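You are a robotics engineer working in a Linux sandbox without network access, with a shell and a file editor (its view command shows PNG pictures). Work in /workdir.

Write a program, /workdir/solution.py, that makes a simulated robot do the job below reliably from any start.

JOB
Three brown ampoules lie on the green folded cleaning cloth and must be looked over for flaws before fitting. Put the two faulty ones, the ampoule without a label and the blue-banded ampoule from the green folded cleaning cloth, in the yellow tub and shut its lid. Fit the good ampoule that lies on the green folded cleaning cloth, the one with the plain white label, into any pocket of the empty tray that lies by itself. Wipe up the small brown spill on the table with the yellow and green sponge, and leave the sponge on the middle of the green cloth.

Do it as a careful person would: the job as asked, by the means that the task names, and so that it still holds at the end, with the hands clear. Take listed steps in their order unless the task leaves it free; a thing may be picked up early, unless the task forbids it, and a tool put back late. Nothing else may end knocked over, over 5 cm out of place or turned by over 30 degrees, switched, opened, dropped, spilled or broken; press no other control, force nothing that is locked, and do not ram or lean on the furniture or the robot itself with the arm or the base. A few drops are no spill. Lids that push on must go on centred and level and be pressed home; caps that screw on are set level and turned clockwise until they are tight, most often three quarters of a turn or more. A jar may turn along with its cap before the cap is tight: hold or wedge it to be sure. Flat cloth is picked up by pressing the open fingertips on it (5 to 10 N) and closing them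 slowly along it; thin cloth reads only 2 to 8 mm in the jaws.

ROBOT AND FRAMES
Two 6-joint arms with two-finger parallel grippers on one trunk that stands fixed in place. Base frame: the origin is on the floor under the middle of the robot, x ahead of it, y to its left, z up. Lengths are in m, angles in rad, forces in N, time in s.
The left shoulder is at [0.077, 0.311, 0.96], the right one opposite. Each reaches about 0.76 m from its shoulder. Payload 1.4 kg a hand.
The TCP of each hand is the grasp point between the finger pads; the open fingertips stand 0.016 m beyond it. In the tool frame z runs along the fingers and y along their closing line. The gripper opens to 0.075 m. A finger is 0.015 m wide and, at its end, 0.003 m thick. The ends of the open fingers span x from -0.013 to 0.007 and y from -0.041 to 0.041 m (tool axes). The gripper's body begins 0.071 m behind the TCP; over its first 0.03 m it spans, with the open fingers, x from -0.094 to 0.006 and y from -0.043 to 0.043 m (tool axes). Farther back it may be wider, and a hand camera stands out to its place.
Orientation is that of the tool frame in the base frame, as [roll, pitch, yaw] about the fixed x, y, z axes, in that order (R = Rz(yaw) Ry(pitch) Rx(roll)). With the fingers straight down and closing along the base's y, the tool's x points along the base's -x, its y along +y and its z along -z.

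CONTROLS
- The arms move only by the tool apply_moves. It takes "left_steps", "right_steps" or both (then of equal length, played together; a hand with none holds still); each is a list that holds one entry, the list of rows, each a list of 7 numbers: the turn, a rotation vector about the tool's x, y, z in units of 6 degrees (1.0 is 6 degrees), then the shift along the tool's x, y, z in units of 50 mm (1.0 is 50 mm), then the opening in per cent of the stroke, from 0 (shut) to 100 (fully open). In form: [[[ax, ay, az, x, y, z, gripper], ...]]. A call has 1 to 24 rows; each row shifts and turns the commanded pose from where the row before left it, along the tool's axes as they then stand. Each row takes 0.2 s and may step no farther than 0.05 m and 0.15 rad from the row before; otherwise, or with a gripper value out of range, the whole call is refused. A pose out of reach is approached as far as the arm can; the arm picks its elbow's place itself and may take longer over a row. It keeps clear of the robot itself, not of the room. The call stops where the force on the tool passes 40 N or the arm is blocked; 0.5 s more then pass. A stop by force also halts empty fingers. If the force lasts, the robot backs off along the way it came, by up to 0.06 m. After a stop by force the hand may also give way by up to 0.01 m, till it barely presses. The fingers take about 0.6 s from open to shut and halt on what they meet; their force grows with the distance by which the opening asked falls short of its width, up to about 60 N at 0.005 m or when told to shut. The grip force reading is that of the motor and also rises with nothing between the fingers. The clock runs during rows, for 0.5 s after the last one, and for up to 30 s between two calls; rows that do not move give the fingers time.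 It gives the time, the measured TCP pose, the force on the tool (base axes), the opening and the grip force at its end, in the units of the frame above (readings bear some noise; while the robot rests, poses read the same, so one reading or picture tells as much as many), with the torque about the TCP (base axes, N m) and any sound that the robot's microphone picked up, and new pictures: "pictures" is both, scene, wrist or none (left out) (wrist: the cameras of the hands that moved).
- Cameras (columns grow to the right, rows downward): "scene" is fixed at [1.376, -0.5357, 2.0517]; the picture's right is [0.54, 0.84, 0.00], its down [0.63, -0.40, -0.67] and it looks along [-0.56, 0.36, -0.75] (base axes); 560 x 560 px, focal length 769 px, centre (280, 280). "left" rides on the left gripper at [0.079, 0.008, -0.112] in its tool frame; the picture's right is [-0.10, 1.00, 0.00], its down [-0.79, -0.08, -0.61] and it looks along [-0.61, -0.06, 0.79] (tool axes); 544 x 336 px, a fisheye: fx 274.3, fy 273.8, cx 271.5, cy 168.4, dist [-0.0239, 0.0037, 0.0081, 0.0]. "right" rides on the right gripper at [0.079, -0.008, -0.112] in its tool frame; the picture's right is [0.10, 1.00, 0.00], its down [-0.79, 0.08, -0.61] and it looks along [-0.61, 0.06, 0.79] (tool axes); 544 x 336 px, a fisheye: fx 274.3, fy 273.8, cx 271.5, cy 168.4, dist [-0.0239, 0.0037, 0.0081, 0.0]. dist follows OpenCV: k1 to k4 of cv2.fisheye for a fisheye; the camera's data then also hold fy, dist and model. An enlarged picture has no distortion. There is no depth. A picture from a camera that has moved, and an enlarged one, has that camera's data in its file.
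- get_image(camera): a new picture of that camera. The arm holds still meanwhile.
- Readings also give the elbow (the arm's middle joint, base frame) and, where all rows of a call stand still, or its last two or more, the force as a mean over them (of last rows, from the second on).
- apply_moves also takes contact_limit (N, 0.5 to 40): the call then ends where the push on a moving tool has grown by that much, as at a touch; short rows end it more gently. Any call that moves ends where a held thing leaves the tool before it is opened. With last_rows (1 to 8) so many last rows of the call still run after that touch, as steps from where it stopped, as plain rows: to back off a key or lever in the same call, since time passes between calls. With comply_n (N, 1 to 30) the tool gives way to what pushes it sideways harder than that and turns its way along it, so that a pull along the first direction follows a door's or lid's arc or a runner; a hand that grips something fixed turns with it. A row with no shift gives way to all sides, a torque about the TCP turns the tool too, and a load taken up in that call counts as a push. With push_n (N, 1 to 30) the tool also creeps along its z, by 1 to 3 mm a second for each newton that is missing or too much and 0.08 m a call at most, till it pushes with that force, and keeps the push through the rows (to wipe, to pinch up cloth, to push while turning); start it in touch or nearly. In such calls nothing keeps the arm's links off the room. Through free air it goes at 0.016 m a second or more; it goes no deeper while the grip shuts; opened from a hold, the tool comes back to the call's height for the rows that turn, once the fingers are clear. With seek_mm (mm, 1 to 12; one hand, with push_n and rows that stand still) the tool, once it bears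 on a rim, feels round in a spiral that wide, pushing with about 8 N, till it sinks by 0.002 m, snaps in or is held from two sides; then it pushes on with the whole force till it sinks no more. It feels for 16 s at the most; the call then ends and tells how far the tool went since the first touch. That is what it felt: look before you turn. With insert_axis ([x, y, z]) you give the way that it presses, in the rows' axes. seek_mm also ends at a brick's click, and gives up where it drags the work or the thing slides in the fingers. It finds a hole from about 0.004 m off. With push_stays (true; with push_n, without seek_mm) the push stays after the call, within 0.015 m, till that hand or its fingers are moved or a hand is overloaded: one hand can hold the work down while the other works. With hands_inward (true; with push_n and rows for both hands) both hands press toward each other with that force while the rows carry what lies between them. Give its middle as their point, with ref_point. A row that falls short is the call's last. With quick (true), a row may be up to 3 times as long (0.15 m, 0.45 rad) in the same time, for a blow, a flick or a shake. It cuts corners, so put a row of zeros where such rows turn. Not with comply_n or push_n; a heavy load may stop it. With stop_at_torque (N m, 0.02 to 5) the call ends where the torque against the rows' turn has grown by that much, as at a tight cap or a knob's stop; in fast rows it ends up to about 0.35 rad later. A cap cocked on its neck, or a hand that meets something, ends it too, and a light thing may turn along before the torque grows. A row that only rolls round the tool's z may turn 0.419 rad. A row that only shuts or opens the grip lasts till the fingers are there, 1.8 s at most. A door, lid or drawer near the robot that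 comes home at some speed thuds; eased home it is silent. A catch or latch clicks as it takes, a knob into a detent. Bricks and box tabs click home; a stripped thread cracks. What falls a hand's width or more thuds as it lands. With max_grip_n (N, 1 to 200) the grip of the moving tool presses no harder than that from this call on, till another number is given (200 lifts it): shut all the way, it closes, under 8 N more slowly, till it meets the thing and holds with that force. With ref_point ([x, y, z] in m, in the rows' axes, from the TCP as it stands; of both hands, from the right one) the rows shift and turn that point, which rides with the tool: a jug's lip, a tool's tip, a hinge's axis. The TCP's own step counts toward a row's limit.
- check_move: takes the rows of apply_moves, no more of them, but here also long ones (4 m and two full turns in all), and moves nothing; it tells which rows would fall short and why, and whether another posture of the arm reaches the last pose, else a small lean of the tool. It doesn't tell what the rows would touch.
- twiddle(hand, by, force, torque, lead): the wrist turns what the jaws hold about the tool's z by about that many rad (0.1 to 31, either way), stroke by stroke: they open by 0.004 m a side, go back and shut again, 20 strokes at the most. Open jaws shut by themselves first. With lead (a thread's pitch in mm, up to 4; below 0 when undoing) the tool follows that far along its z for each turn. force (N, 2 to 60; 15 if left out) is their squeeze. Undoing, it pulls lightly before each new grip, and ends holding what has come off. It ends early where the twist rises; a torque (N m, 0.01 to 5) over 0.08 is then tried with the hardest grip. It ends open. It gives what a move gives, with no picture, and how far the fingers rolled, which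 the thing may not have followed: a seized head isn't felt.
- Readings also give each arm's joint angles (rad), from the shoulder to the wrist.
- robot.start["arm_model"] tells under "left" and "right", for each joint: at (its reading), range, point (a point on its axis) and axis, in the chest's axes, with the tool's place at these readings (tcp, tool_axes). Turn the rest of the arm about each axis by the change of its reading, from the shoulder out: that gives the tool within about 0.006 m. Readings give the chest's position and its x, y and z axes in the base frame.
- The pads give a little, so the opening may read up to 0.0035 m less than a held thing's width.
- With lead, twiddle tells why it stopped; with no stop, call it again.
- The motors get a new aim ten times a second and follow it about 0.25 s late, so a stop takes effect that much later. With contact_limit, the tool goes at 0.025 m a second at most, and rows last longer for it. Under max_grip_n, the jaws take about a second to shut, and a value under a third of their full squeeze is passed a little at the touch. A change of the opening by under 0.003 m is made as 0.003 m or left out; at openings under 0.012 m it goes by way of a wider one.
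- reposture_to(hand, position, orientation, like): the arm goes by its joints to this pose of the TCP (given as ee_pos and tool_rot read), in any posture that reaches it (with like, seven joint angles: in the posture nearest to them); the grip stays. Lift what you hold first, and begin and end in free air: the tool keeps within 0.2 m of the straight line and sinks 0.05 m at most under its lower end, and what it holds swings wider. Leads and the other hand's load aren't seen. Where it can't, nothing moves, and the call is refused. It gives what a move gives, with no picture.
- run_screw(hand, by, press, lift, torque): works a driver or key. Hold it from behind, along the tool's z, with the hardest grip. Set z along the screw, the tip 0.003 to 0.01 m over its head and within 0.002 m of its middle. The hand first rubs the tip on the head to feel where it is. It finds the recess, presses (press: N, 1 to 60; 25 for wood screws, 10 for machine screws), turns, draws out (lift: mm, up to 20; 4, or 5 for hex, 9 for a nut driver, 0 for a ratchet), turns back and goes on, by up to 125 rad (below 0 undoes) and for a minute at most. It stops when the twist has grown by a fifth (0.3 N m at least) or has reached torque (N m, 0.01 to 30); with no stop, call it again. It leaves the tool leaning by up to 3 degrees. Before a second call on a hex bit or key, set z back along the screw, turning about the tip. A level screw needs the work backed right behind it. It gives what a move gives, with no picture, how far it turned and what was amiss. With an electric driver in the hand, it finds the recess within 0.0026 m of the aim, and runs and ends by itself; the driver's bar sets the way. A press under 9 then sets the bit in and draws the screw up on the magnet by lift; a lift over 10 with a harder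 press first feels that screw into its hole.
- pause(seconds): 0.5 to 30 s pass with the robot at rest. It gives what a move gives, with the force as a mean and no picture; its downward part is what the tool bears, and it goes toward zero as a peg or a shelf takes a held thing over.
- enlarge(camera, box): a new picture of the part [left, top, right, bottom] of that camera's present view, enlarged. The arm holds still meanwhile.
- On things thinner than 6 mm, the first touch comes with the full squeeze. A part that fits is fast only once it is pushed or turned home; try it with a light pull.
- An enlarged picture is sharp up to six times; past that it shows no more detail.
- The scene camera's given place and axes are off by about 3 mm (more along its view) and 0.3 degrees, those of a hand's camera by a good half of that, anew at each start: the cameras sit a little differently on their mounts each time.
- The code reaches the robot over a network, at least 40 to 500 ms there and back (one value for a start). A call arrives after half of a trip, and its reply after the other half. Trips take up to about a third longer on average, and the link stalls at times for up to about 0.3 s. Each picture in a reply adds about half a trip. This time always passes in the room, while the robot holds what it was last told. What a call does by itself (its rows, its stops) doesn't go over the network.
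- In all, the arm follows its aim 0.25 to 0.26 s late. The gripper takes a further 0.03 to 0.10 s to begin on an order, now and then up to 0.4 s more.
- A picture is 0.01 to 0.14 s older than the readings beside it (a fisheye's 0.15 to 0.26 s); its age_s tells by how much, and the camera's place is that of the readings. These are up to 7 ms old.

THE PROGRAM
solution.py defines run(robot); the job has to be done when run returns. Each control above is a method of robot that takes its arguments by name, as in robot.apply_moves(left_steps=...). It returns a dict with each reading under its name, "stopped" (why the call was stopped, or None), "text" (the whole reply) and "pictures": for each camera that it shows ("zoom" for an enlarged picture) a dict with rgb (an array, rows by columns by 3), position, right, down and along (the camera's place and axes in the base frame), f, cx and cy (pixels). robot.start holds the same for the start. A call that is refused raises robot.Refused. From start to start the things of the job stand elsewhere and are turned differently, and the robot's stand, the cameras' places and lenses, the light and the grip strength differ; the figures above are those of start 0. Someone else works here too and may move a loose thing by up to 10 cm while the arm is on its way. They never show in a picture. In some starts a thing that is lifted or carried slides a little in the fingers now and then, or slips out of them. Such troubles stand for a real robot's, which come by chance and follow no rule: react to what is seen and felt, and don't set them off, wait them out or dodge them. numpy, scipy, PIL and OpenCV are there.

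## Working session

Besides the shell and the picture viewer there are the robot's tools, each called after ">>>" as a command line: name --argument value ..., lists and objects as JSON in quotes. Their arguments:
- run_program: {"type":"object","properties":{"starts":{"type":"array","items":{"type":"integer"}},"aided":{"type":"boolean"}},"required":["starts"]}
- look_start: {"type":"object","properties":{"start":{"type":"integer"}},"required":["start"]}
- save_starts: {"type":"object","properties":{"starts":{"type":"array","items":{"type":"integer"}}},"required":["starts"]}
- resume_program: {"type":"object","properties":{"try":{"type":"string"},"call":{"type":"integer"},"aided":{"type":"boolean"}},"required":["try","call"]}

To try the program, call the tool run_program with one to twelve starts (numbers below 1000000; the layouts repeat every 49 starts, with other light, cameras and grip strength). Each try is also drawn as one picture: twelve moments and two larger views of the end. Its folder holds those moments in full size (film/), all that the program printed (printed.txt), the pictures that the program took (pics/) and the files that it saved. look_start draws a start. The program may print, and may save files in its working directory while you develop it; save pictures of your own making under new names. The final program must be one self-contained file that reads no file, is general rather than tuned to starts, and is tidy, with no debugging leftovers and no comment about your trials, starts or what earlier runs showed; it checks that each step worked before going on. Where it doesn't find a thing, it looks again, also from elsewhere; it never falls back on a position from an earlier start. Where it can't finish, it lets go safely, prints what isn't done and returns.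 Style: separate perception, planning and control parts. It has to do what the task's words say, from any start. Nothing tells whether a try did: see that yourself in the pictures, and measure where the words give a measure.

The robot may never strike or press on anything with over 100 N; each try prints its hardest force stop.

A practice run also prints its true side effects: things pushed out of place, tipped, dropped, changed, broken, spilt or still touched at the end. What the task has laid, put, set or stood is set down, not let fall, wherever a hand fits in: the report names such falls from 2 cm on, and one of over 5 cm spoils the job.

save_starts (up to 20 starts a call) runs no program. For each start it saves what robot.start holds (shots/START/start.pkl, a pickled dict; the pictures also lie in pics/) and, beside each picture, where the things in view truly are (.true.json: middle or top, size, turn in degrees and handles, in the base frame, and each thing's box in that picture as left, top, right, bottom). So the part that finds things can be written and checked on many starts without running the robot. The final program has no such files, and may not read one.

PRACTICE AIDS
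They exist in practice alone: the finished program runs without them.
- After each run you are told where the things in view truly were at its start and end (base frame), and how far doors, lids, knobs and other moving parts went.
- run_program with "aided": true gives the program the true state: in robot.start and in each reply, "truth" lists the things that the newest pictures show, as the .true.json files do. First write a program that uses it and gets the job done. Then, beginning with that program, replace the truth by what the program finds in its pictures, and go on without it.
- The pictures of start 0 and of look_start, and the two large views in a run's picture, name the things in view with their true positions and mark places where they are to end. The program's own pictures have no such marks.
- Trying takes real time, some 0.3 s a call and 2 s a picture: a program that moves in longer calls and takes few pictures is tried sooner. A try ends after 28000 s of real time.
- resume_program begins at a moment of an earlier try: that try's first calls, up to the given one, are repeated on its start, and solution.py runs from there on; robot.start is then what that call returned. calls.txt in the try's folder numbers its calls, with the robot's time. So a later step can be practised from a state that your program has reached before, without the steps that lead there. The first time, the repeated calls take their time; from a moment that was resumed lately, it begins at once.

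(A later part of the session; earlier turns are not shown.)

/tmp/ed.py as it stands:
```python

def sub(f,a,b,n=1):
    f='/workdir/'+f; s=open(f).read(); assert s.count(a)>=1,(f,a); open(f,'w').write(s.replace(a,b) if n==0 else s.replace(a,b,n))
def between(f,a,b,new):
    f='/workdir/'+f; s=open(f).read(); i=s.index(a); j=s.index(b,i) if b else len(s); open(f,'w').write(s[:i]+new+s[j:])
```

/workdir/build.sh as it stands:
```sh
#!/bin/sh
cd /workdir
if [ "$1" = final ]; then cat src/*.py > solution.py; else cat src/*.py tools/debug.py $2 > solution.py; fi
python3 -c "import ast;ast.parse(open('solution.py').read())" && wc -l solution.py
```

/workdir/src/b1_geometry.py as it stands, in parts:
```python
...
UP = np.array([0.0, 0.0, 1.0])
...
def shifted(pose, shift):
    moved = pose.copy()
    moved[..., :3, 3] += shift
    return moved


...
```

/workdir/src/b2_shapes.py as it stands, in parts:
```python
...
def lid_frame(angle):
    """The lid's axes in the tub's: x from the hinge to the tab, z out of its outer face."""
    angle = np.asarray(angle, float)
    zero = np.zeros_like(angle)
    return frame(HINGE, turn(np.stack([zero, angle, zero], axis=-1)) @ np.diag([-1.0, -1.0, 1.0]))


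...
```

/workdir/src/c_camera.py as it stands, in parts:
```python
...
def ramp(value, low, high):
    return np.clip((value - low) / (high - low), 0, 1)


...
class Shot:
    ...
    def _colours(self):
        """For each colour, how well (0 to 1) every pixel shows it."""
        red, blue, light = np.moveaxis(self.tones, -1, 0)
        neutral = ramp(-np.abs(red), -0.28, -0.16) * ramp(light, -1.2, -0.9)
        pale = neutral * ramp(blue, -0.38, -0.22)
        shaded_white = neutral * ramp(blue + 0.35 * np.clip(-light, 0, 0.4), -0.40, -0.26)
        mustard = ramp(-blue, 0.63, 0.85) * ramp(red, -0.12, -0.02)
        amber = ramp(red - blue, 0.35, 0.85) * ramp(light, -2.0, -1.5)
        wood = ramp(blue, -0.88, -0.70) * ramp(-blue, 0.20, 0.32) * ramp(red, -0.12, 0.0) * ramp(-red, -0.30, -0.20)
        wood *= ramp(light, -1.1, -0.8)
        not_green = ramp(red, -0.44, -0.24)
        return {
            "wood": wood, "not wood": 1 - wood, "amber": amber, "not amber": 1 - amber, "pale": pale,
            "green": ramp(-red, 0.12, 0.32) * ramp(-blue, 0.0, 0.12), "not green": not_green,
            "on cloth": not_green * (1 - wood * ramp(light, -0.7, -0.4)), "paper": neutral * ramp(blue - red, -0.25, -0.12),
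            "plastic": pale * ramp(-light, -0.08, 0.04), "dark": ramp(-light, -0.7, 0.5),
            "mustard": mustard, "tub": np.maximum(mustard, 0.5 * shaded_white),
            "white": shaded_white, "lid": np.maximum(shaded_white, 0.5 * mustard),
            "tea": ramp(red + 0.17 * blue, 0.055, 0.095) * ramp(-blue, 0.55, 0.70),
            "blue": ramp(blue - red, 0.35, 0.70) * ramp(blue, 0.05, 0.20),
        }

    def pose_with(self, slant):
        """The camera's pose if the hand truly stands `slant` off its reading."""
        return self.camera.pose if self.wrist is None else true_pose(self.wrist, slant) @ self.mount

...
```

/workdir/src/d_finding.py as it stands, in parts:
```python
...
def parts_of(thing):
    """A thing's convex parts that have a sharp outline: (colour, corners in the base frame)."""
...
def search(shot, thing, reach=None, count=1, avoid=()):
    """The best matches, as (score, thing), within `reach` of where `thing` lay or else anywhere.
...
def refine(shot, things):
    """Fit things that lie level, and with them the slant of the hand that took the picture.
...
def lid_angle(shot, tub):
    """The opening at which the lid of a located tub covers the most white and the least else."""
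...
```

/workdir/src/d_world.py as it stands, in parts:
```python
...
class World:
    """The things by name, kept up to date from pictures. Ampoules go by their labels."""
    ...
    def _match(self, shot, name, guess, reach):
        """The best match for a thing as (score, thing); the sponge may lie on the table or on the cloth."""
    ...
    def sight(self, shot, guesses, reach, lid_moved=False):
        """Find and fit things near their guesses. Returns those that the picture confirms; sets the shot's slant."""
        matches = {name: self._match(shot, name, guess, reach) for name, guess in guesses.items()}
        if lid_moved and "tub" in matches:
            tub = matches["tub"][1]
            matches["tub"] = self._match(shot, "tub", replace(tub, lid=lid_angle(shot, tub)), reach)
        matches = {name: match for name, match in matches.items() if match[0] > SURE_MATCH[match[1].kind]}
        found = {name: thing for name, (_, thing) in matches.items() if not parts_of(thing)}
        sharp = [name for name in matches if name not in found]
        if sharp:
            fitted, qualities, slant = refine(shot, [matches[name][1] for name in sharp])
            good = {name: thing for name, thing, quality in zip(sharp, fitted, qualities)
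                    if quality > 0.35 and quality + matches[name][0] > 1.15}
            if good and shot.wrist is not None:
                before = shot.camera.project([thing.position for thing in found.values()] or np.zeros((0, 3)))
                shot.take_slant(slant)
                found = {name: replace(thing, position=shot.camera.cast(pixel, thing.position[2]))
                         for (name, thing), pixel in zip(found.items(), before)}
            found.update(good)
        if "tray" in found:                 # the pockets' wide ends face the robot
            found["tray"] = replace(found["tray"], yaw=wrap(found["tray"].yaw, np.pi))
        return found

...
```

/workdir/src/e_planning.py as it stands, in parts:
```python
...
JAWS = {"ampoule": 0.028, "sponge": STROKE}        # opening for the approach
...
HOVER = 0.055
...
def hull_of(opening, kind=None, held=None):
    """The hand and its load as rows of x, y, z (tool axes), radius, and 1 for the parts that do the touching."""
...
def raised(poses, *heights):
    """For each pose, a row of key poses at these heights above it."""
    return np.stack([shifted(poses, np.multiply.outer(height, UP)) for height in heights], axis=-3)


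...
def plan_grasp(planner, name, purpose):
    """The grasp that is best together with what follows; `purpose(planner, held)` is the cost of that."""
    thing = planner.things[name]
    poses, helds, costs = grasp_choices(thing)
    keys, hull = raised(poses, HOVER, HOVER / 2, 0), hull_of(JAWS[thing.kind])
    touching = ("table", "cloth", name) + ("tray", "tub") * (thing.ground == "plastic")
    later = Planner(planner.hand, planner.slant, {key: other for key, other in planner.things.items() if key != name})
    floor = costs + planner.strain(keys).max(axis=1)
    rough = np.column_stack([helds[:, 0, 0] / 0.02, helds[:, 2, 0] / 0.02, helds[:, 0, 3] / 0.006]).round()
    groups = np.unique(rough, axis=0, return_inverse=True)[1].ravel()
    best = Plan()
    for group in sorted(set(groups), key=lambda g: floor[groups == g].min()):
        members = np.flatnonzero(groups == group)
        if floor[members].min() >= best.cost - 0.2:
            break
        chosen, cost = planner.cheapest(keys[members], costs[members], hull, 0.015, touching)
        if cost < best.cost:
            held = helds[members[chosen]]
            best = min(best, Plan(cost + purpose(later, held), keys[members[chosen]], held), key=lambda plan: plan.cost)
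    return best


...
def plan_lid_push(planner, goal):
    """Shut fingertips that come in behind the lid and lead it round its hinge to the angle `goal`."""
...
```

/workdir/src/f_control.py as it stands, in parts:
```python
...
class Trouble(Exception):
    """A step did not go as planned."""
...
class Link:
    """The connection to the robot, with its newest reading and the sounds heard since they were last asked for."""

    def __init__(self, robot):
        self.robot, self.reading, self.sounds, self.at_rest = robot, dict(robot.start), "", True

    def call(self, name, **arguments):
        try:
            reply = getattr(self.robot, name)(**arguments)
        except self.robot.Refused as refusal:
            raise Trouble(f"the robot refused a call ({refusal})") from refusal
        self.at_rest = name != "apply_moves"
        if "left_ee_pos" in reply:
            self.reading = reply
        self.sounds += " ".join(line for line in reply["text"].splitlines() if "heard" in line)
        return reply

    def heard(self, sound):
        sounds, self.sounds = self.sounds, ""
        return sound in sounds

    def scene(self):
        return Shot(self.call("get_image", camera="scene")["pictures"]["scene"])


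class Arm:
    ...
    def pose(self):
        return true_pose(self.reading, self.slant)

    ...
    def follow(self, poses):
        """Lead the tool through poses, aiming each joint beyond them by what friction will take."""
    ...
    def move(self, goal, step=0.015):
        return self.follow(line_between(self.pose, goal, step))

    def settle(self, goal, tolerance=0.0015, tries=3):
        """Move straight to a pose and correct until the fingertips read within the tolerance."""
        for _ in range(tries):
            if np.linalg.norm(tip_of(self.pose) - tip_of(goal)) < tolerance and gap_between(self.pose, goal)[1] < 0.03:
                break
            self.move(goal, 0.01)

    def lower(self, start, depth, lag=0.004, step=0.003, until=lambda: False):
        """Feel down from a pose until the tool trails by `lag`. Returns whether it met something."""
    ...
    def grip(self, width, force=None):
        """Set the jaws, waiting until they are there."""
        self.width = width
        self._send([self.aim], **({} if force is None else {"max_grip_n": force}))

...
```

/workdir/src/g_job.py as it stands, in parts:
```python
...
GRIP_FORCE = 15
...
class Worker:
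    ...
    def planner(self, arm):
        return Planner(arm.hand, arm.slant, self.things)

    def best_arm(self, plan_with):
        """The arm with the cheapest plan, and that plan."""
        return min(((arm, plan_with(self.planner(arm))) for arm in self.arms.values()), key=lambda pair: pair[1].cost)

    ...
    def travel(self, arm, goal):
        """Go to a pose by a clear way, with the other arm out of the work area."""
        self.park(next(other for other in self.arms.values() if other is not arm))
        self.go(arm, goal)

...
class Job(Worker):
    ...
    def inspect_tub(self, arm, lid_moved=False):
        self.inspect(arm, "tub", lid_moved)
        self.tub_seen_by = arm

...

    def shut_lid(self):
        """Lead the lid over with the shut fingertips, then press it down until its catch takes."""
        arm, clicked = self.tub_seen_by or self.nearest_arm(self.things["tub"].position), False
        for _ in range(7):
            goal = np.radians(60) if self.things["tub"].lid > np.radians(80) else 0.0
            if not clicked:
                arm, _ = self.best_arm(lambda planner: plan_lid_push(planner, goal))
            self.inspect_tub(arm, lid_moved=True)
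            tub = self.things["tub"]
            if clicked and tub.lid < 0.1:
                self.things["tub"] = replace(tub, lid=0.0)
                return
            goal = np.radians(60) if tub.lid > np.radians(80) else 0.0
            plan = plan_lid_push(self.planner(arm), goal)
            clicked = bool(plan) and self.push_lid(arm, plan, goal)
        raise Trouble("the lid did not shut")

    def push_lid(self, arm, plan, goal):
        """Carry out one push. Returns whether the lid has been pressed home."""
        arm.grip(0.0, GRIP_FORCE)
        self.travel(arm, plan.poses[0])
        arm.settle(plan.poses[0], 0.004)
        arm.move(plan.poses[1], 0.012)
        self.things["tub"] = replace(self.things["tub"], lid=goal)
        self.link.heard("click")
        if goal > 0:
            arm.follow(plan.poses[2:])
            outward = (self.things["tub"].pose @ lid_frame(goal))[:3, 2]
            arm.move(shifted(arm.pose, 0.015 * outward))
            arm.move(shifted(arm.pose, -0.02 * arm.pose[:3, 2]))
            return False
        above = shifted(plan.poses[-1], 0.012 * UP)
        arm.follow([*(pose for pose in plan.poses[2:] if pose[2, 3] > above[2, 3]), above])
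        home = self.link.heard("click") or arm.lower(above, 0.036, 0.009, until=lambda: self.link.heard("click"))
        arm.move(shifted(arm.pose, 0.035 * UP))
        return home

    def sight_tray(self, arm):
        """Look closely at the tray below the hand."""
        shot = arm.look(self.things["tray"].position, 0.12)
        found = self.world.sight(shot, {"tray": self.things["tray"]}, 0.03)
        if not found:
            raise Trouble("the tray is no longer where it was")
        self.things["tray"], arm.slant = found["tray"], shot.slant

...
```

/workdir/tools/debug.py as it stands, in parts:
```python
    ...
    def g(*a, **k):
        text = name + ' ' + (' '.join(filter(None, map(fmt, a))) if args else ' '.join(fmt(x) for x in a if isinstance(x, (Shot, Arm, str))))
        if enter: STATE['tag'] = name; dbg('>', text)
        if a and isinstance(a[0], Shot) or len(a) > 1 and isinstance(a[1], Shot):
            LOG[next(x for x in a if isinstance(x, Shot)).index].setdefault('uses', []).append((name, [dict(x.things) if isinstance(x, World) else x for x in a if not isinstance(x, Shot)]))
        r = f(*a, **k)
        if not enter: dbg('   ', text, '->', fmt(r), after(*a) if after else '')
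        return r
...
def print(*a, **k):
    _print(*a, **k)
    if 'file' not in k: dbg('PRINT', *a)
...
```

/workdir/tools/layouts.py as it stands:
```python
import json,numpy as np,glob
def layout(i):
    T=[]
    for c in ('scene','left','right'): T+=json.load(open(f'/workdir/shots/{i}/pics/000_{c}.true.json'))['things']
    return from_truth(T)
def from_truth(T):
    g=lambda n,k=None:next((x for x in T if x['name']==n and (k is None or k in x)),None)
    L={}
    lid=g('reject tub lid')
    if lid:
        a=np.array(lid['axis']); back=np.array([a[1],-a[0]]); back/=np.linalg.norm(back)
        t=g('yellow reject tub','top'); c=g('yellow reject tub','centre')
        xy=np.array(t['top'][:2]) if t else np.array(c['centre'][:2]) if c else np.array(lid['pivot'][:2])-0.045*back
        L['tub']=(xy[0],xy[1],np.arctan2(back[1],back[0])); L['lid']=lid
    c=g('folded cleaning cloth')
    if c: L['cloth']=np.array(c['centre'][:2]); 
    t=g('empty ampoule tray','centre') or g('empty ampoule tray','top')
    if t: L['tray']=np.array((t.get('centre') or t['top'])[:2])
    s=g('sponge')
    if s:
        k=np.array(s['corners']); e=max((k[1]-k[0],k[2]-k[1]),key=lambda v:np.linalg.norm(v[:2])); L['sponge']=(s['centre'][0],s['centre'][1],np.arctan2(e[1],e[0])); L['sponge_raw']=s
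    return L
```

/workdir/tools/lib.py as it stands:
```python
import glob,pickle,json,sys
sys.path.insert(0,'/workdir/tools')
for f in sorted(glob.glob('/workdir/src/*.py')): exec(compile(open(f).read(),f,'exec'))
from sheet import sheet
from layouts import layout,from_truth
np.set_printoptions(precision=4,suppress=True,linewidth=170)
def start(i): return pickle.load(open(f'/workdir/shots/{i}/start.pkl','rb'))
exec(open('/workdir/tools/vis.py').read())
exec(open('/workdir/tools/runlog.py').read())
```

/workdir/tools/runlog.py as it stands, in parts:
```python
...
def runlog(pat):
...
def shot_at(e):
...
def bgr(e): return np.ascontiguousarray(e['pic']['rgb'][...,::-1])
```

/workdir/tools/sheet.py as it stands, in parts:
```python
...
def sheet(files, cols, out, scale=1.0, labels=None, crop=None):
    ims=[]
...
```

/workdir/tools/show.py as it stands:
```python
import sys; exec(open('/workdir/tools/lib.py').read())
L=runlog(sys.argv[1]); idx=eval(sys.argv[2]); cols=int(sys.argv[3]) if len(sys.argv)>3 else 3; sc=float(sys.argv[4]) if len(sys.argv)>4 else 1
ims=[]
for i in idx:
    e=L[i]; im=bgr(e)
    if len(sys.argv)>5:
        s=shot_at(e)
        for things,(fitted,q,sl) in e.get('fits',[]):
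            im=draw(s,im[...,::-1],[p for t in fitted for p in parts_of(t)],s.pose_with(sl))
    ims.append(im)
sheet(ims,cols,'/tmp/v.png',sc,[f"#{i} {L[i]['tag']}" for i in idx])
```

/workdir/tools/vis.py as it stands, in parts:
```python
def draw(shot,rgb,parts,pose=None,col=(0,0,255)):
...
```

```bash
cd /workdir && python3 - <<'E'
exec(open('/tmp/ed.py').read())
sub('src/c_camera.py','"green": ramp(-red, 0.12, 0.32)','"green": ramp(-red, 0.10, 0.27)')
E
cat > /tmp/a.py <<'E'
exec(open('/workdir/tools/lib.py').read())
L=runlog('018_start49'); s=shot_at(L[25]); g=L[25]['uses'][0][1][1]
print(search(s,g['sponge'],0.12)[0][0], World().sight(s,g,0.12).keys())
L=runlog('016')
for i in (12,13,14,15,16,17,18):
    if L[i]['wrist'] is None: continue
    s=shot_at(L[i]); t=L[i]['uses'][0][1][1]['tub']; sc,m=search(s,t,0.12)[0]; a=lid_angle(s,m); sc2,m2=search(s,replace(m,lid=a),0.12)[0]
    f,q,sl=refine(s,[m2]); print(i,round(sc,2),np.degrees(a),round(sc2,2),q,np.degrees(f[0].lid),np.degrees(f[0].yaw))
E
python3 /tmp/a.py; cat /tmp/t1.py | head -40
```

```text
0.7883617877960205 dict_keys(['spill', 'sponge'])
12 0.9 119.99999999999999 0.9 [np.float64(0.9272959183673469)] 120.81518844884735 -181.00250405624243
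13 0.63 64.0 0.64 [np.float64(0.6088607594936709)] 62.50507296144319 -180.69333309079238
15 0.74 64.0 0.74 [np.float64(0.6900937081659974)] 58.53608632656045 -181.47942912019892
16 0.54 24.000000000000004 0.51 [np.float64(0.621007371007371)] 23.693178288496668 -181.10665475671257
18 0.63 16.0 0.6 [np.float64(0.6059018201875345)] 15.05962900503409 -181.6158893979517
import sys; sys.path.insert(0,'/workdir/tools')
from lib import *
import time
cam=sys.argv[1]; res={}
for i in range(49):
    s=start(i); L=layout(i); sh=shot_of(s['pictures'][cam],cam,s)
    tr=dict(cloth=(*L['cloth'],0),tray=(*L['tray'],0),spill=(*(L['tray']+[0.005,-0.17]),0),sponge=L['sponge'],tub=L['tub']); cl=None
    for k in tr:
        th=Thing(k,np.array([0,0,TABLE_Z]),lid=np.radians(120))
        sc,f=search(sh,th,avoid=[(cl.position,0.11)] if k=='sponge' else ())[0]; q=1
        if k=='cloth': cl=f
        if parts_of(f): (f,),(q,),sl=refine(sh,[f])
        e=(f.position[:2]-tr[k][:2])*1000; ey=np.degrees(wrap(f.yaw-tr[k][2],SYMMETRY[k] or 1e-9))
        res.setdefault(k,[]).append((i,sc,q,np.linalg.norm(e),ey,*e))
for k,r in res.items():
    r=np.array(r); ok=(r[:,3]<(25 if cam=='scene' else 70))&(abs(r[:,4])<(10 if k!='cloth' else 99))
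    print(k,'right',ok.sum(),'mean err',r[ok,5:].mean(0).round(1),'sd',r[ok,5:].std(0).round(1),'low:',[(int(a[0]),round(float(a[1]),2),round(float(a[2]),2)) for a in r[ok][np.argsort(r[ok,1])[:6]]],'minq',r[ok,2].min().round(2))
    print('    wrong:',[(int(a[0]),round(float(a[1]),2),round(float(a[2]),2),int(a[3]),int(a[4])) for a in r[~ok][np.argsort(-r[~ok,1])[:7]]])
```

```bash
cd /workdir && python3 - <<'E'
exec(open('/tmp/ed.py').read())
sub('src/d_world.py','''        if lid_moved and "tub" in matches:
            tub = matches["tub"][1]
            matches["tub"] = self._match(shot, "tub", replace(tub, lid=lid_angle(shot, tub)), reach)
''','''        if lid_moved and "tub" in matches:
            tub = matches["tub"][1]
            other = self._match(shot, "tub", replace(tub, lid=lid_angle(shot, tub)), reach)
            matches["tub"] = max(matches["tub"], other, key=lambda match: match[0] + refine(shot, [match[1]])[1][0])
''')
E
cat > /tmp/a.py <<'E'
exec(open('/workdir/tools/lib.py').read())
L=runlog('016'); ims=[]
for i in (13,15,16,18):
    s=shot_at(L[i]); t=L[i]['uses'][0][1][1]['tub']; t=replace(t,yaw=np.radians(-181))
    for lid in ((0,10,20,30) if i>15 else (50,60,70)):
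        sc,m=search(s,replace(t,lid=np.radians(lid)),0.12)[0]; f,q,sl=refine(s,[m]); print(i,lid,round(sc,2),np.round(q,2),round(np.degrees(f[0].lid)),end=' | ')
        if lid==0: ims.append(draw(s,L[i]['pic']['rgb'],parts_of(f[0]),s.pose_with(sl))[:220,130:420]); ims.append(cv2.cvtColor((s.colours['white']*255).astype(np.uint8),8)[:220,130:420])
    print()
sheet(ims,4,'/tmp/v.png',1.3)
E
python3 /tmp/a.py; python3 /tmp/t1.py scene
```

```text
13 50 0.63 [0.63] 51 | 13 60 0.63 [0.65] 60 | 13 70 0.64 [0.56] 66 | 
15 50 0.71 [0.75] 56 | 15 60 0.73 [0.73] 57 | 15 70 0.73 [0.67] 62 | 
16 0 0.54 [0.78] 2 | 16 10 0.53 [0.74] 6 | 16 20 0.52 [0.64] 19 | 16 30 0.5 [0.66] 29 | 
18 0 0.63 [0.75] 1 | 18 10 0.61 [0.74] 3 | 18 20 0.59 [0.6] 20 | 18 30 0.57 [0.58] 30 | 
cloth right 48 mean err [9.2 1.1] sd [7.2 8.6] low: [(45, 0.65, 1.0), (18, 0.8, 1.0), (25, 0.86, 1.0), (17, 0.88, 1.0), (33, 0.89, 1.0), (7, 0.89, 1.0)] minq 1.0
    wrong: [(47, 0.9, 1.0, 25, 0)]
tray right 46 mean err [ 0.2 -0.1] sd [5.  4.9] low: [(37, 0.51, 0.58), (0, 0.54, 0.54), (35, 0.63, 0.51), (7, 0.66, 0.74), (39, 0.67, 0.71), (27, 0.73, 0.84)] minq 0.51
    wrong: [(5, 0.6, 0.24, 162, -61), (4, 0.45, 0.4, 334, 0), (40, 0.42, 0.36, 287, 0)]
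spill right 42 mean err [-6.4 -2.3] sd [5.5 6.9] low: [(34, 0.15, 1.0), (14, 0.21, 1.0), (39, 0.21, 1.0), (13, 0.47, 1.0), (12, 0.48, 1.0), (46, 0.67, 1.0)] minq 1.0
    wrong: [(0, 0.28, 1.0, 574, 0), (18, 0.15, 1.0, 587, 0), (43, 0.13, 1.0, 666, 0), (29, 0.13, 1.0, 643, 0), (5, -0.12, 1.0, 599, 0), (7, -0.23, 1.0, 572, 0), (27, -0.25, 1.0, 251, 0)]
sponge right 45 mean err [0.4 1.4] sd [4.6 5.1] low: [(31, 0.66, 0.59), (3, 0.7, 0.69), (42, 0.75, 0.73), (22, 0.76, 0.55), (14, 0.92, 0.62), (39, 0.92, 0.65)] minq 0.49
    wrong: [(26, 0.74, 0.38, 14, -63), (30, 0.64, 0.33, 19, 60), (21, 0.53, 0.31, 196, -44), (16, 0.52, 0.39, 88, 35)]
tub right 49 mean err [0.2 0. ] sd [4.8 4.6] low: [(41, 0.61, 0.52), (11, 0.64, 0.55), (25, 0.67, 0.72), (15, 0.71, 0.8), (2, 0.71, 0.85), (28, 0.74, 0.59)] minq 0.21
    wrong: []
```

View /tmp/v.png

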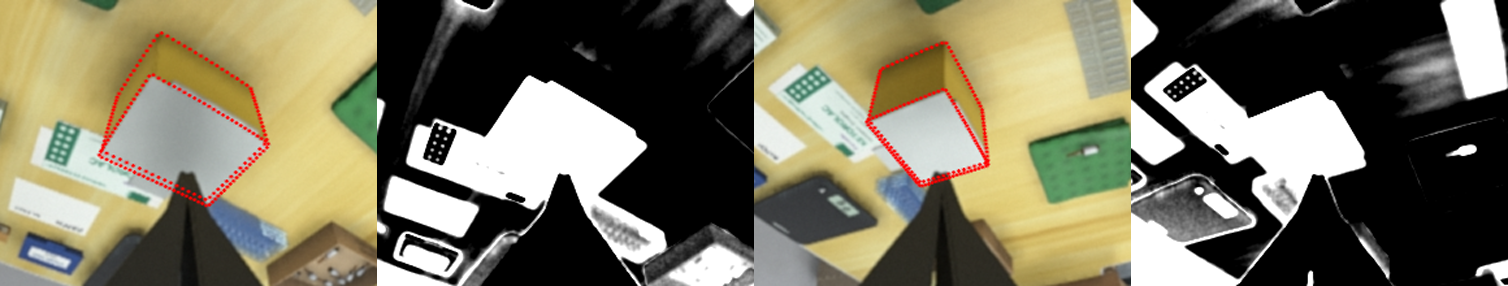

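```bash
cd /workdir && python3 - <<'E'
exec(open('/tmp/ed.py').read())
between('src/g_job.py','    def shut_lid','    def sight_tray','''    def shut_lid(self):
        """Lead the lid over with the shut fingertips, then press it down until its catch takes."""
        def next_goal():
            return np.radians(60) if self.things["tub"].lid > np.radians(80) else 0.0

        clicked, presses = False, 0
        for _ in range(7):
            if not clicked:
                arm, _ = self.best_arm(lambda planner: plan_lid_push(planner, next_goal()))
            self.inspect_tub(arm, lid_moved=True)
            tub, goal = self.things["tub"], next_goal()
            if clicked and tub.lid < 0.45 or presses >= 3 and tub.lid < 0.1:
                self.things["tub"] = replace(tub, lid=0.0)
                return
            plan = plan_lid_push(self.planner(arm), goal)
            clicked = bool(plan) and self.push_lid(arm, plan, goal, 0.009 + 0.003 * min(presses, 2))
            presses += bool(plan) and goal == 0
        raise Trouble("the lid did not shut")

    def push_lid(self, arm, plan, goal, lag):
        """Carry out one push; a shut lid is pressed until the tool trails by `lag`. Returns whether it clicked."""
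        arm.grip(0.0, GRIP_FORCE)
        self.travel(arm, plan.poses[0])
        arm.settle(plan.poses[0], 0.004)
        arm.move(plan.poses[1], 0.012)
        self.things["tub"] = replace(self.things["tub"], lid=goal)
        self.link.sounds = ""
        if goal > 0:
            arm.follow(plan.poses[2:])
            outward = (self.things["tub"].pose @ lid_frame(goal))[:3, 2]
            arm.move(shifted(arm.pose, 0.015 * outward))
            arm.move(shifted(arm.pose, -0.02 * arm.pose[:3, 2]))
            return False
        above = shifted(plan.poses[-1], 0.012 * UP)
        arm.follow([*(pose for pose in plan.poses[2:] if pose[2, 3] > above[2, 3]), above])
        if "click" not in self.link.sounds:
            arm.lower(above, 0.027 + lag, lag, until=lambda: "click" in self.link.sounds)
        arm.move(shifted(arm.pose, 0.035 * UP))
        return "click" in self.link.sounds

''')
between('src/f_control.py','    def heard(','    def scene(','')
sub('src/f_control.py','and the sounds heard since they were last asked for."""','and the sounds that it has heard."""')
sub('src/e_planning.py','''    keys, hull = raised(poses, HOVER, HOVER / 2, 0), hull_of(JAWS[thing.kind])
''','''    keys, hull = raised(poses, HOVER / 2, HOVER / 2, 0), hull_of(JAWS[thing.kind])
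    keys[:, 0] = shifted(keys[:, 0], -0.6 * HOVER * poses[:, :3, 2])
''')
E
./build.sh dev
```

```text
1785 solution.py
```

>>> run_program --starts '[111,49,117]' --aided true

```text
start 111: the program ran to its end; ended at 340 s after 195 calls; force stops 0; side effects: none; picture: runs/019_start111/film.png
truly, at the start (base frame, m): unlabelled ampoule middle [0.396, 0.22, 0.745], turned -90.0 degrees; blue-banded ampoule middle [0.396, 0.17, 0.745], turned -90.0 degrees; reject tub lid middle [0.655, -0.032, 0.856], turned to 120.2 degrees (shut 0.0, open 125.0); ampoule middle [0.396, 0.115, 0.745], turned -90.0 degrees; empty ampoule tray top [0.34, -0.03, 0.721], turned -90.0 degrees; sponge middle [0.548, -0.211, 0.736]; folded cleaning cloth middle [0.39, 0.17, 0.73], turned -90.0 degrees; empty ampoule tray middle [0.34, -0.03, 0.723], turned -90.0 degrees; long carton flap middle [0.546, 0.628, 0.874], turned to 128.0 degrees (shut 0.0, open 170.0); yellow reject tub middle [0.584, -0.04, 0.767], turned -84.0 degrees; short carton flap middle [0.414, 0.791, 0.824], turned to 3.9 degrees (shut 0.0, open 170.0); ampoule middle [0.508, 0.715, 0.782], turned -106.0 degrees
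truly, at the end (base frame, m): yellow reject tub top [0.577, -0.044, 0.723], turned -80.0 degrees; reject tub lid middle [0.574, -0.045, 0.817], turned to -0.0 degrees (shut 0.0, open 125.0); ampoule middle [0.34, -0.022, 0.726], turned 90.0 degrees; empty ampoule tray top [0.341, -0.028, 0.721], turned -90.0 degrees; sponge middle [0.387, 0.168, 0.756]; folded cleaning cloth middle [0.393, 0.171, 0.73], turned -90.0 degrees; carton side panel middle [0.555, -0.432, 0.73], turned to 1.2 degrees (shut 86.0, open 0.0); carton front panel middle [0.587, -0.44, 0.738], turned to 1.2 degrees (shut 86.0, open 0.0)
truly, parts that move: reject tub lid turns from 0 (shut) to 125 (open) degrees: 120.2 at the start, -0 to 120.2 on the way, -0 at the end; long carton flap turns from 0 (shut) to 170 (open) degrees: 128 at the start, 128 to 128 on the way, 128 at the end; short carton flap turns from 0 (shut) to 170 (open) degrees: 3.9 at the start, 3.9 to 3.9 on the way, 3.9 at the end; carton side panel turns from 86 (shut) to 0 (open) degrees: 1.2 at the start, 1.2 to 86 on the way, 1.2 at the end; carton end flap turns from 0 (shut) to 92 (open) degrees: 90 at the start, 0 to 90 on the way, 0 at the end; carton front panel turns from 86 (shut) to 0 (open) degrees: 1.2 at the start, 1.2 to 86 on the way, 1.2 at the end; carton side panel turns from 86 (shut) to 0 (open) degrees: 86 at the start, 86 to 86 on the way, 86 at the end; carton end flap turns from 0 (shut) to 92 (open) degrees: 90 at the start, 90 to 90 on the way, 90 at the end
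done: find the things
done: put the ampoule without a label in the tub
done: put the blue-banded ampoule in the tub
done: shut the tub's lid
done: fit the good ampoule into the tray
done: wipe up the spill
done: leave the sponge on the middle of the cloth
done: clear the hands

start 49: the program ran to its end; ended at 518 s after 318 calls; force stops 0; side effects: sponge tipped; sponge is still touched; picture: runs/019_start49/film.png
truly, at the start (base frame, m): unlabelled ampoule middle [0.496, 0.22, 0.745], turned -90.0 degrees; yellow reject tub top [0.569, -0.073, 0.723], turned -173.0 degrees; blue-banded ampoule middle [0.496, 0.17, 0.745], turned -90.0 degrees; reject tub lid middle [0.578, -0.143, 0.856], turned to 120.2 degrees (shut 0.0, open 125.0); ampoule middle [0.496, 0.115, 0.745], turned -90.0 degrees; empty ampoule tray top [0.44, -0.03, 0.721], turned -90.0 degrees; sponge middle [0.578, -0.192, 0.736]; folded cleaning cloth middle [0.49, 0.17, 0.73], turned -90.0 degrees; empty ampoule tray middle [0.44, -0.03, 0.723], turned -90.0 degrees; yellow reject tub middle [0.569, -0.072, 0.767], turned -173.0 degrees; long carton flap middle [0.646, 0.628, 0.874], turned to 128.0 degrees (shut 0.0, open 170.0)
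truly, at the end (base frame, m): reject tub lid middle [0.569, -0.069, 0.817], turned to -0.0 degrees (shut 0.0, open 125.0); ampoule middle [0.44, -0.038, 0.726], turned -90.0 degrees; empty ampoule tray top [0.44, -0.031, 0.721], turned -90.0 degrees; sponge middle [0.254, -0.473, 0.974]; folded cleaning cloth middle [0.491, 0.167, 0.73], turned -90.0 degrees; long carton flap middle [0.646, 0.628, 0.874], turned to 128.0 degrees (shut 0.0, open 170.0); short carton flap middle [0.514, 0.791, 0.824], turned to 3.9 degrees (shut 0.0, open 170.0)
truly, parts that move: reject tub lid turns from 0 (shut) to 125 (open) degrees: 120.2 at the start, -0 to 120.2 on the way, -0 at the end; long carton flap turns from 0 (shut) to 170 (open) degrees: 128 at the start, 128 to 128 on the way, 128 at the end; carton side panel turns from 86 (shut) to 0 (open) degrees: 1.2 at the start, 1.2 to 86 on the way, 86 at the end; carton front panel turns from 86 (shut) to 0 (open) degrees: 1.2 at the start, 1.2 to 86 on the way, 86 at the end; short carton flap turns from 0 (shut) to 170 (open) degrees: 3.9 at the start, 3.9 to 3.9 on the way, 3.9 at the end; carton side panel turns from 86 (shut) to 0 (open) degrees: 1.2 at the start, 1.2 to 1.2 on the way, 1.2 at the end; carton front panel turns from 86 (shut) to 0 (open) degrees: 1.2 at the start, 1.2 to 1.2 on the way, 1.2 at the end; carton end flap turns from 0 (shut) to 92 (open) degrees: 0 at the start, 0 to 0 on the way, 0 at the end
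done: find the things
done: put the ampoule without a label in the tub
done: put the blue-banded ampoule in the tub
done: shut the tub's lid
done: fit the good ampoule into the tray
done: wipe up the spill
  trouble: the sponge slipped from the fingers
  trouble: the sponge was not found
  trouble: the sponge was not found
  trouble: the sponge was not found
  trouble: the sponge was not found
NOT DONE: leave the sponge on the middle of the cloth (the sponge was not found)
done: clear the hands

start 117: the program ran to its end; ended at 567 s after 355 calls; force stops 0; side effects: none; picture: runs/019_start117/film.png
truly, at the start (base frame, m): unlabelled ampoule middle [0.496, 0.27, 0.745], turned -90.0 degrees; yellow reject tub top [0.674, -0.088, 0.723], turned 28.0 degrees; blue-banded ampoule middle [0.496, 0.22, 0.745], turned -90.0 degrees; reject tub lid middle [0.641, -0.026, 0.856], turned to 120.2 degrees (shut 0.0, open 125.0); ampoule middle [0.496, 0.165, 0.745], turned -90.0 degrees; empty ampoule tray top [0.44, 0.02, 0.721], turned -90.0 degrees; sponge middle [0.567, -0.266, 0.736]; folded cleaning cloth middle [0.49, 0.22, 0.73], turned -90.0 degrees; empty ampoule tray middle [0.44, 0.02, 0.723], turned -90.0 degrees
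truly, at the end (base frame, m): unlabelled ampoule middle [0.51, 0.093, 0.725], turned -89.0 degrees; yellow reject tub top [0.674, -0.088, 0.723], turned 28.0 degrees; blue-banded ampoule middle [0.508, 0.045, 0.725], turned -84.0 degrees; reject tub lid middle [0.641, -0.026, 0.856], turned to 120.2 degrees (shut 0.0, open 125.0); ampoule middle [0.439, 0.013, 0.726], turned 90.0 degrees; empty ampoule tray top [0.44, 0.019, 0.721], turned -90.0 degrees; sponge middle [0.502, 0.207, 0.756]; folded cleaning cloth middle [0.491, 0.219, 0.73], turned -90.0 degrees
truly, parts that move: reject tub lid turns from 0 (shut) to 125 (open) degrees: 120.2 at the start, 120.2 to 120.2 on the way, 120.2 at the end; carton side panel turns from 86 (shut) to 0 (open) degrees: 86 at the start, 1.2 to 86 on the way, 86 at the end; carton end flap turns from 0 (shut) to 92 (open) degrees: 90 at the start, 90 to 90 on the way, 90 at the end; carton front panel turns from 86 (shut) to 0 (open) degrees: 86 at the start, 1.2 to 86 on the way, 86 at the end; carton side panel turns from 86 (shut) to 0 (open) degrees: 86 at the start, 86 to 86 on the way, 86 at the end; carton side panel turns from 86 (shut) to 0 (open) degrees: 1.2 at the start, 1.2 to 1.2 on the way, 1.2 at the end; carton end flap turns from 0 (shut) to 92 (open) degrees: 0 at the start, 0 to 0 on the way, 0 at the end; carton front panel turns from 86 (shut) to 0 (open) degrees: 86 at the start, 86 to 86 on the way, 86 at the end
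done: find the things
  trouble: the ampoule is no longer where it was
  trouble: the ampoule is no longer where it was
  trouble: the ampoule is no longer where it was
  trouble: the ampoule is no longer where it was
  trouble: the ampoule is no longer where it was
NOT DONE: put the ampoule without a label in the tub (the ampoule is no longer where it was)
  trouble: the grip missed the ampoule
  trouble: the grip missed the ampoule
  trouble: the grip missed the ampoule
  trouble: the grip missed the ampoule
  trouble: the grip missed the ampoule
NOT DONE: put the blue-banded ampoule in the tub (the grip missed the ampoule)
NOT DONE: shut the tub's lid (an earlier step is not done)
done: fit the good ampoule into the tray
done: wipe up the spill
  trouble: the sponge lies off the middle of the cloth
done: leave the sponge on the middle of the cloth
done: clear the hands
```

```bash
cd /workdir && cat > tools/tr.sh <<'E'
#!/bin/sh
# tools/tr.sh RUN from to
grep -v "refine\|^\[...\]     go [LR] tip\[260" /workdir/runs/$1/debug.txt | awk -v a=$2 -v b=$3 '{n=substr($0,2,index($0,"]")-2)+0} n>=a && n<=b' | sed 's/  */ /g; s/-> None//; s/observe_ampoules/amp/' | cut -c1-${4:-170}
E
chmod +x tools/tr.sh; grep -n "slipped" runs/019_start49/debug.txt | head -1; n=$(grep "slipped" runs/019_start49/debug.txt | head -1 | cut -c2-4); tools/tr.sh 019_start49 $((n-38)) $n; echo; tools/tr.sh 019_start117 0 75
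```

```text
172:[179] PRINT   trouble: the sponge slipped from the fingers
[143] sight #31 -> {tray[443, -30, 720] y1} 
[144] lies_seated #32 -> True TRUE [0.0, -7.0, 6.0] tray [440.0, -31.0]
[144] PRINT done: fit the good ampoule into the tray
[144] > wipe 
[144] > inspect R sponge
[146] go R tip[536, -194, 815] t7  [1.1, 0.3, 2.6]
[148] sight #33 -> {sponge[575, -190, 720] y-61, tray[438, -27, 720] y0, tub[568, -70, 720] y-83 lid-0} 
[148] > inspect R spill
[149] go R tip[407, -212, 815] t7  [-0.2, -0.0, -0.4]
[151] sight #34 -> {spill[436, -197, 720] y0, tray[442, -26, 720] y0} 
[151] > pick R sponge
[152] grip R 0.075  0.0749
[153] go R tip[576, -204, 791] t25  [0.1, -0.5, 0.1]
[155] sight #35 -> {spill[442, -205, 720] y0, sponge[578, -197, 720] y-61} 
[161] grip R 0 15  0.0304
[163] go R tip[442, -205, 769] t30  [-2.8, -0.3, -2.0]
[170] lower R tip[442, -205, 746] t30 0.036 -> True tip[446, -204, 735] t31 F[-3.3, 0.3, 7.8]
[175] go R tip[439, -365, 821] t7  [-2.1, 0.3, -0.9]
[177] spill_left #36 -> (0, [442.3, -205.2, 720.0], True) 
[177] PRINT done: wipe up the spill
[177] > rest_sponge 
[177] > inspect R cloth
[179] PRINT trouble: the sponge slipped from the fingers
[179] > recover the sponge slipped from the fingers
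[179] > rest_sponge 
[179] > inspect L sponge

[ 0] > take_stock 
[ 1] sight #0 -> {cloth[503, 225, 720] y0} 
[ 1] sight #0 -> {tub[676, -87, 720] y119 lid119} 
[ 1] sight #0 -> {tray[441, 20, 720] y0} 
[ 1] sight #0 -> {sponge[568, -265, 720] y39} 
[ 1] sight #0 -> {spill[440, -153, 720] y0} 
[ 2] PRINT done: find the things
[ 2] > discard bare
[ 2] > find_ampoule bare
[ 3] go L tip[476, 230, 818] t7  [0.6, -2.7, -0.6]
[ 5] sight #1 -> {cloth[492, 215, 720] y0, tray[440, 17, 720] y-1} 
[ 6] amp #2 bare -> True {ampoule[500, 218, 745] y-2, ampoule[498, 163, 745] y-1, ampoule[502, 269, 745] y-2}
[ 6] > pick L bare
[ 7] grip L 0.028  0.0285
[ 8] go L tip[495, 269, 802] t6  [-0.3, 0.2, -0.6]
[ 10] amp #3 bare -> True {ampoule[500, 218, 745] y-2, ampoule[498, 163, 745] y-1, ampoule[501, 270, 745] y-1}
[ 18] lower L tip[498, 270, 754] t6 0.033 -> True tip[498, 270, 742] t6 F[6.5, -1.0, 7.7]
[ 19] grip L 0 15  0.0092
[ 20] > lay_aside L
[ 21] > lay L Plan(9.3)
[ 22] go L tip[512, 90, 756] t6  [-0.8, -0.3, -1.9]
[ 27] lower L tip[512, 90, 731] t6 0.033 -> True tip[512, 91, 724] t6 F[-5.5, 1.9, 3.8]
[ 28] grip L 0.028  0.0283
[ 29] > find_ampoule bare
[ 30] go L tip[490, 102, 818] t7  [-2.0, 0.1, -3.5]
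[ 32] sight #5 -> {spill[437, -156, 720] y0, tray[440, 17, 720] y-2} 
[ 33] amp #6 bare -> True {ampoule[500, 218, 745] y-2, ampoule[502, 162, 745] y-1, ampoule[513, 90, 725] y-2}
[ 33] > inspect R tub False
[ 35] go R tip[568, -124, 910] t31  [-1.7, 5.4, 0.9]
[ 37] sight #7 -> {tub[681, -85, 720] y120 lid120} 
[ 37] > pick R bare
[ 38] grip R 0.028  0.028
[ 39] go R tip[491, 87, 776] t36  [-0.7, 1.5, -0.6]
[ 41] amp #8 bare -> False {ampoule[500, 218, 745] y-2, ampoule[502, 162, 745] y-1, ampoule[513, 90, 725] y-2}
[ 41] PRINT trouble: the ampoule is no longer where it was
[ 41] > recover the ampoule is no longer where it was
[ 41] > discard bare
[ 41] > find_ampoule bare
[ 44] go L tip[488, 101, 818] t7  [-2.3, -3.0, -0.6]
[ 46] sight #9 -> {spill[434, -152, 720] y0, tray[441, 18, 720] y-2} 
[ 47] amp #10 bare -> True {ampoule[500, 218, 745] y-2, ampoule[502, 163, 745] y-2, ampoule[513, 91, 725] y-2}
[ 47] > pick R bare
[ 49] grip R 0.028  0.028
[ 51] go R tip[491, 88, 776] t36  [-3.1, -0.1, -2.1]
[ 53] amp #11 bare -> False {ampoule[500, 218, 745] y-2, ampoule[502, 163, 745] y-2, ampoule[513, 91, 725] y-2}
[ 53] PRINT trouble: the ampoule is no longer where it was
[ 53] > recover the ampoule is no longer where it was
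[ 53] > discard bare
[ 53] > find_ampoule bare
[ 56] go L tip[489, 102, 818] t7  [-0.5, -2.7, 1.5]
[ 58] sight #12 -> {spill[437, -157, 720] y0, tray[441, 19, 720] y-2} 
[ 59] amp #13 bare -> True {ampoule[500, 218, 745] y-2, ampoule[503, 164, 745] y-1, ampoule[514, 91, 725] y-2}
[ 59] > pick R bare
[ 61] grip R 0.028  0.028
[ 63] go R tip[491, 88, 776] t36  [-1.9, 0.4, -5.0]
[ 65] amp #14 bare -> False {ampoule[500, 218, 745] y-2, ampoule[503, 164, 745] y-1, ampoule[514, 91, 725] y-2}
[ 65] PRINT trouble: the ampoule is no longer where it was
[ 65] > recover the ampoule is no longer where it was
[ 65] > discard bare
[ 65] > find_ampoule bare
[ 68] go L tip[489, 102, 818] t7  [-1.5, -2.4, -0.0]
[ 70] sight #15 -> {spill[437, -158, 720] y0, tray[440, 18, 720] y-2} 
[ 71] amp #16 bare -> True {ampoule[500, 218, 745] y-2, ampoule[502, 164, 745] y-2, ampoule[513, 91, 725] y-2}
[ 71] > pick R bare
[ 73] grip R 0.028  0.028
[ 75] go R tip[491, 88, 776] t36  [-2.0, 0.7, -3.0]
```

```bash
cd /workdir && grep -A1 "> discard blue" runs/019_start117/debug.txt | head -1; n=$(grep "missed" runs/019_start117/debug.txt | head -1 | cut -c2-4); tools/tr.sh 019_start117 $((n-16)) $n | head -12; k=$(grep "amp.* blue -> True" runs/019_start117/debug.txt | sed -n 4p | grep -o "#[0-9]*" | tr -d '#'); python3 tools/show.py 019_start117 "[8,$k]" 2 0.8 1; cp /tmp/v.png /tmp/v1.png; python3 tools/show.py 019_start49 "[35,36]" 2 0.8; python3 - <<'E'
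import cv2,numpy as np
a,b=cv2.imread('/tmp/v1.png'),cv2.imread('/tmp/v.png'); cv2.imwrite('/tmp/v.png',np.hstack([a,b]))
E
sed -n 176,181p runs/019_start49/calls.txt; tools/tr.sh 019_start117 318 355 | grep -v " go "
```

```text
[ 89] > discard blue
[122] go L tip[484, 62, 815] t13  [-0.5, -0.8, -1.2]
[124] sight #25 -> {spill[436, -156, 720] y0, tray[442, 17, 720] y-2} 
[125] amp #26 blue -> True {ampoule[498, 162, 745] y-1, ampoule[513, 91, 725] y-2, ampoule[519, 41, 725] y-1}
[125] > pick R blue
[127] grip R 0.028  0.028
[128] go R tip[500, 42, 778] t30  [-3.2, -0.9, -2.2]
[130] amp #27 blue -> True {ampoule[498, 162, 745] y-1, ampoule[513, 91, 725] y-2, ampoule[534, 40, 725] y7}
[135] lower R tip[531, 40, 733] t30 0.033 -> True tip[533, 41, 736] t30 F[-6.7, -4.8, 4.6]
[136] grip R 0 15  0.0055
[137] grip R 0.028  0.0275
[138] PRINT trouble: the grip missed the ampoule
[138] > recover the grip missed the ampoule
176 276.6 s pause
177 276.7 s enlarge
178 282.4 s apply_moves
179 286.1 s apply_moves
180 291.5 s apply_moves
181 292.7 s apply_moves
[319] lower R tip[492, 209, 766] t46 0.033 -> True tip[494, 212, 756] t47 F[-6.0, -9.1, 3.6]
[320] grip R 0.075  0.0745
[321] > inspect L sponge
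[326] sight #62 -> {cloth[493, 214, 720] y0, sponge[514, 234, 740] y38, tray[440, 16, 720] y-2} 
[326] PRINT trouble: the sponge lies off the middle of the cloth
[326] > recover the sponge lies off the middle of the cloth
[326] > rest_sponge 
[326] > inspect L sponge
[329] sight #63 -> {cloth[495, 220, 720] y0, sponge[512, 237, 740] y38, tray[442, 17, 720] y-1} 
[329] > pick L sponge
[330] grip L 0.075  0.075
[333] sight #64 -> {cloth[504, 220, 720] y0, sponge[512, 237, 740] y38} 
[337] grip L 0 15  0.04
[338] > inspect L cloth
[341] sight #65 -> {cloth[495, 211, 720] y0} 
[341] > lay L Plan(0.0)
[349] lower L tip[495, 211, 761] t18 0.033 -> True tip[495, 210, 748] t18 F[-4.5, 0.4, 6.1]
[350] grip L 0.075  0.075
[351] > inspect L sponge
[354] sight #66 -> {cloth[504, 221, 720] y0, sponge[506, 208, 740] y-14, tray[441, 16, 720] y-2} 
[354] PRINT done: leave the sponge on the middle of the cloth
[355] PRINT done: clear the hands
[355] cpu 43.957903972 wall 1577.778392314911
```

View /tmp/v.png

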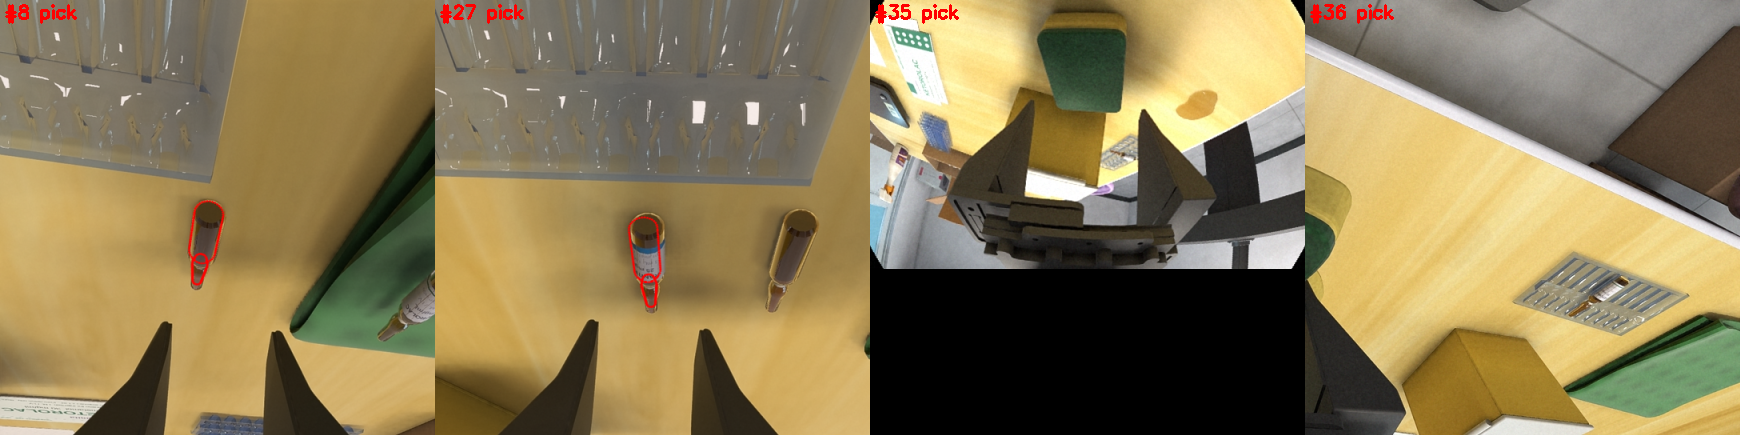

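```bash
cd /workdir && ls runs/019_start49/film; cat > /tmp/a.py <<'E'
exec(open('/workdir/tools/lib.py').read())
L=runlog('019_start117'); ims=[]
for i,(x,y) in ((8,(255,305)),(27,(265,330)),(6,None and 0 or (272,272))):
    s=shot_at(L[i]); c=lambda im: cv2.resize(im[y-80:y+80,x-50:x+50],None,fx=2.4,fy=2.4,interpolation=cv2.INTER_CUBIC)
    ims+=[c(bgr(L[i])),c(cv2.cvtColor((s.colours['not wood']*255).astype(np.uint8),8))]
    print(i,[(np.round(r[1],2),r[2]) for t,r in L[i]['fits']])
L=runlog('019_start49')
k=[i for i,e in enumerate(L) if e['call']>179 and e['wrist'] is not None and e['wrist'][1,3]<-0.05 and e['wrist'][0,3]>0.3][:1]
ims+=[bgr(L[i])[:,150:390] for i in k]
sheet(ims,7,'/tmp/v.png')
E
python3 /tmp/a.py
```

```text
00_0s.png
01_25s.png
02_60s.png
03_96s.png
04_141s.png
05_188s.png
06_236s.png
07_307s.png
08_384s.png
09_419s.png
10_468s.png
11_518s.png
8 [(array([0.46]), array([ 0.044 , -0.0491,  0.0112]))]
27 [(array([0.46]), array([ 0.0443, -0.0508,  0.0161]))]
6 [(array([0.69]), array([ 0.0407, -0.0162,  0.0022])), (array([0.58, 0.31]), array([ 0.0406, -0.0162,  0.0029]))]
```

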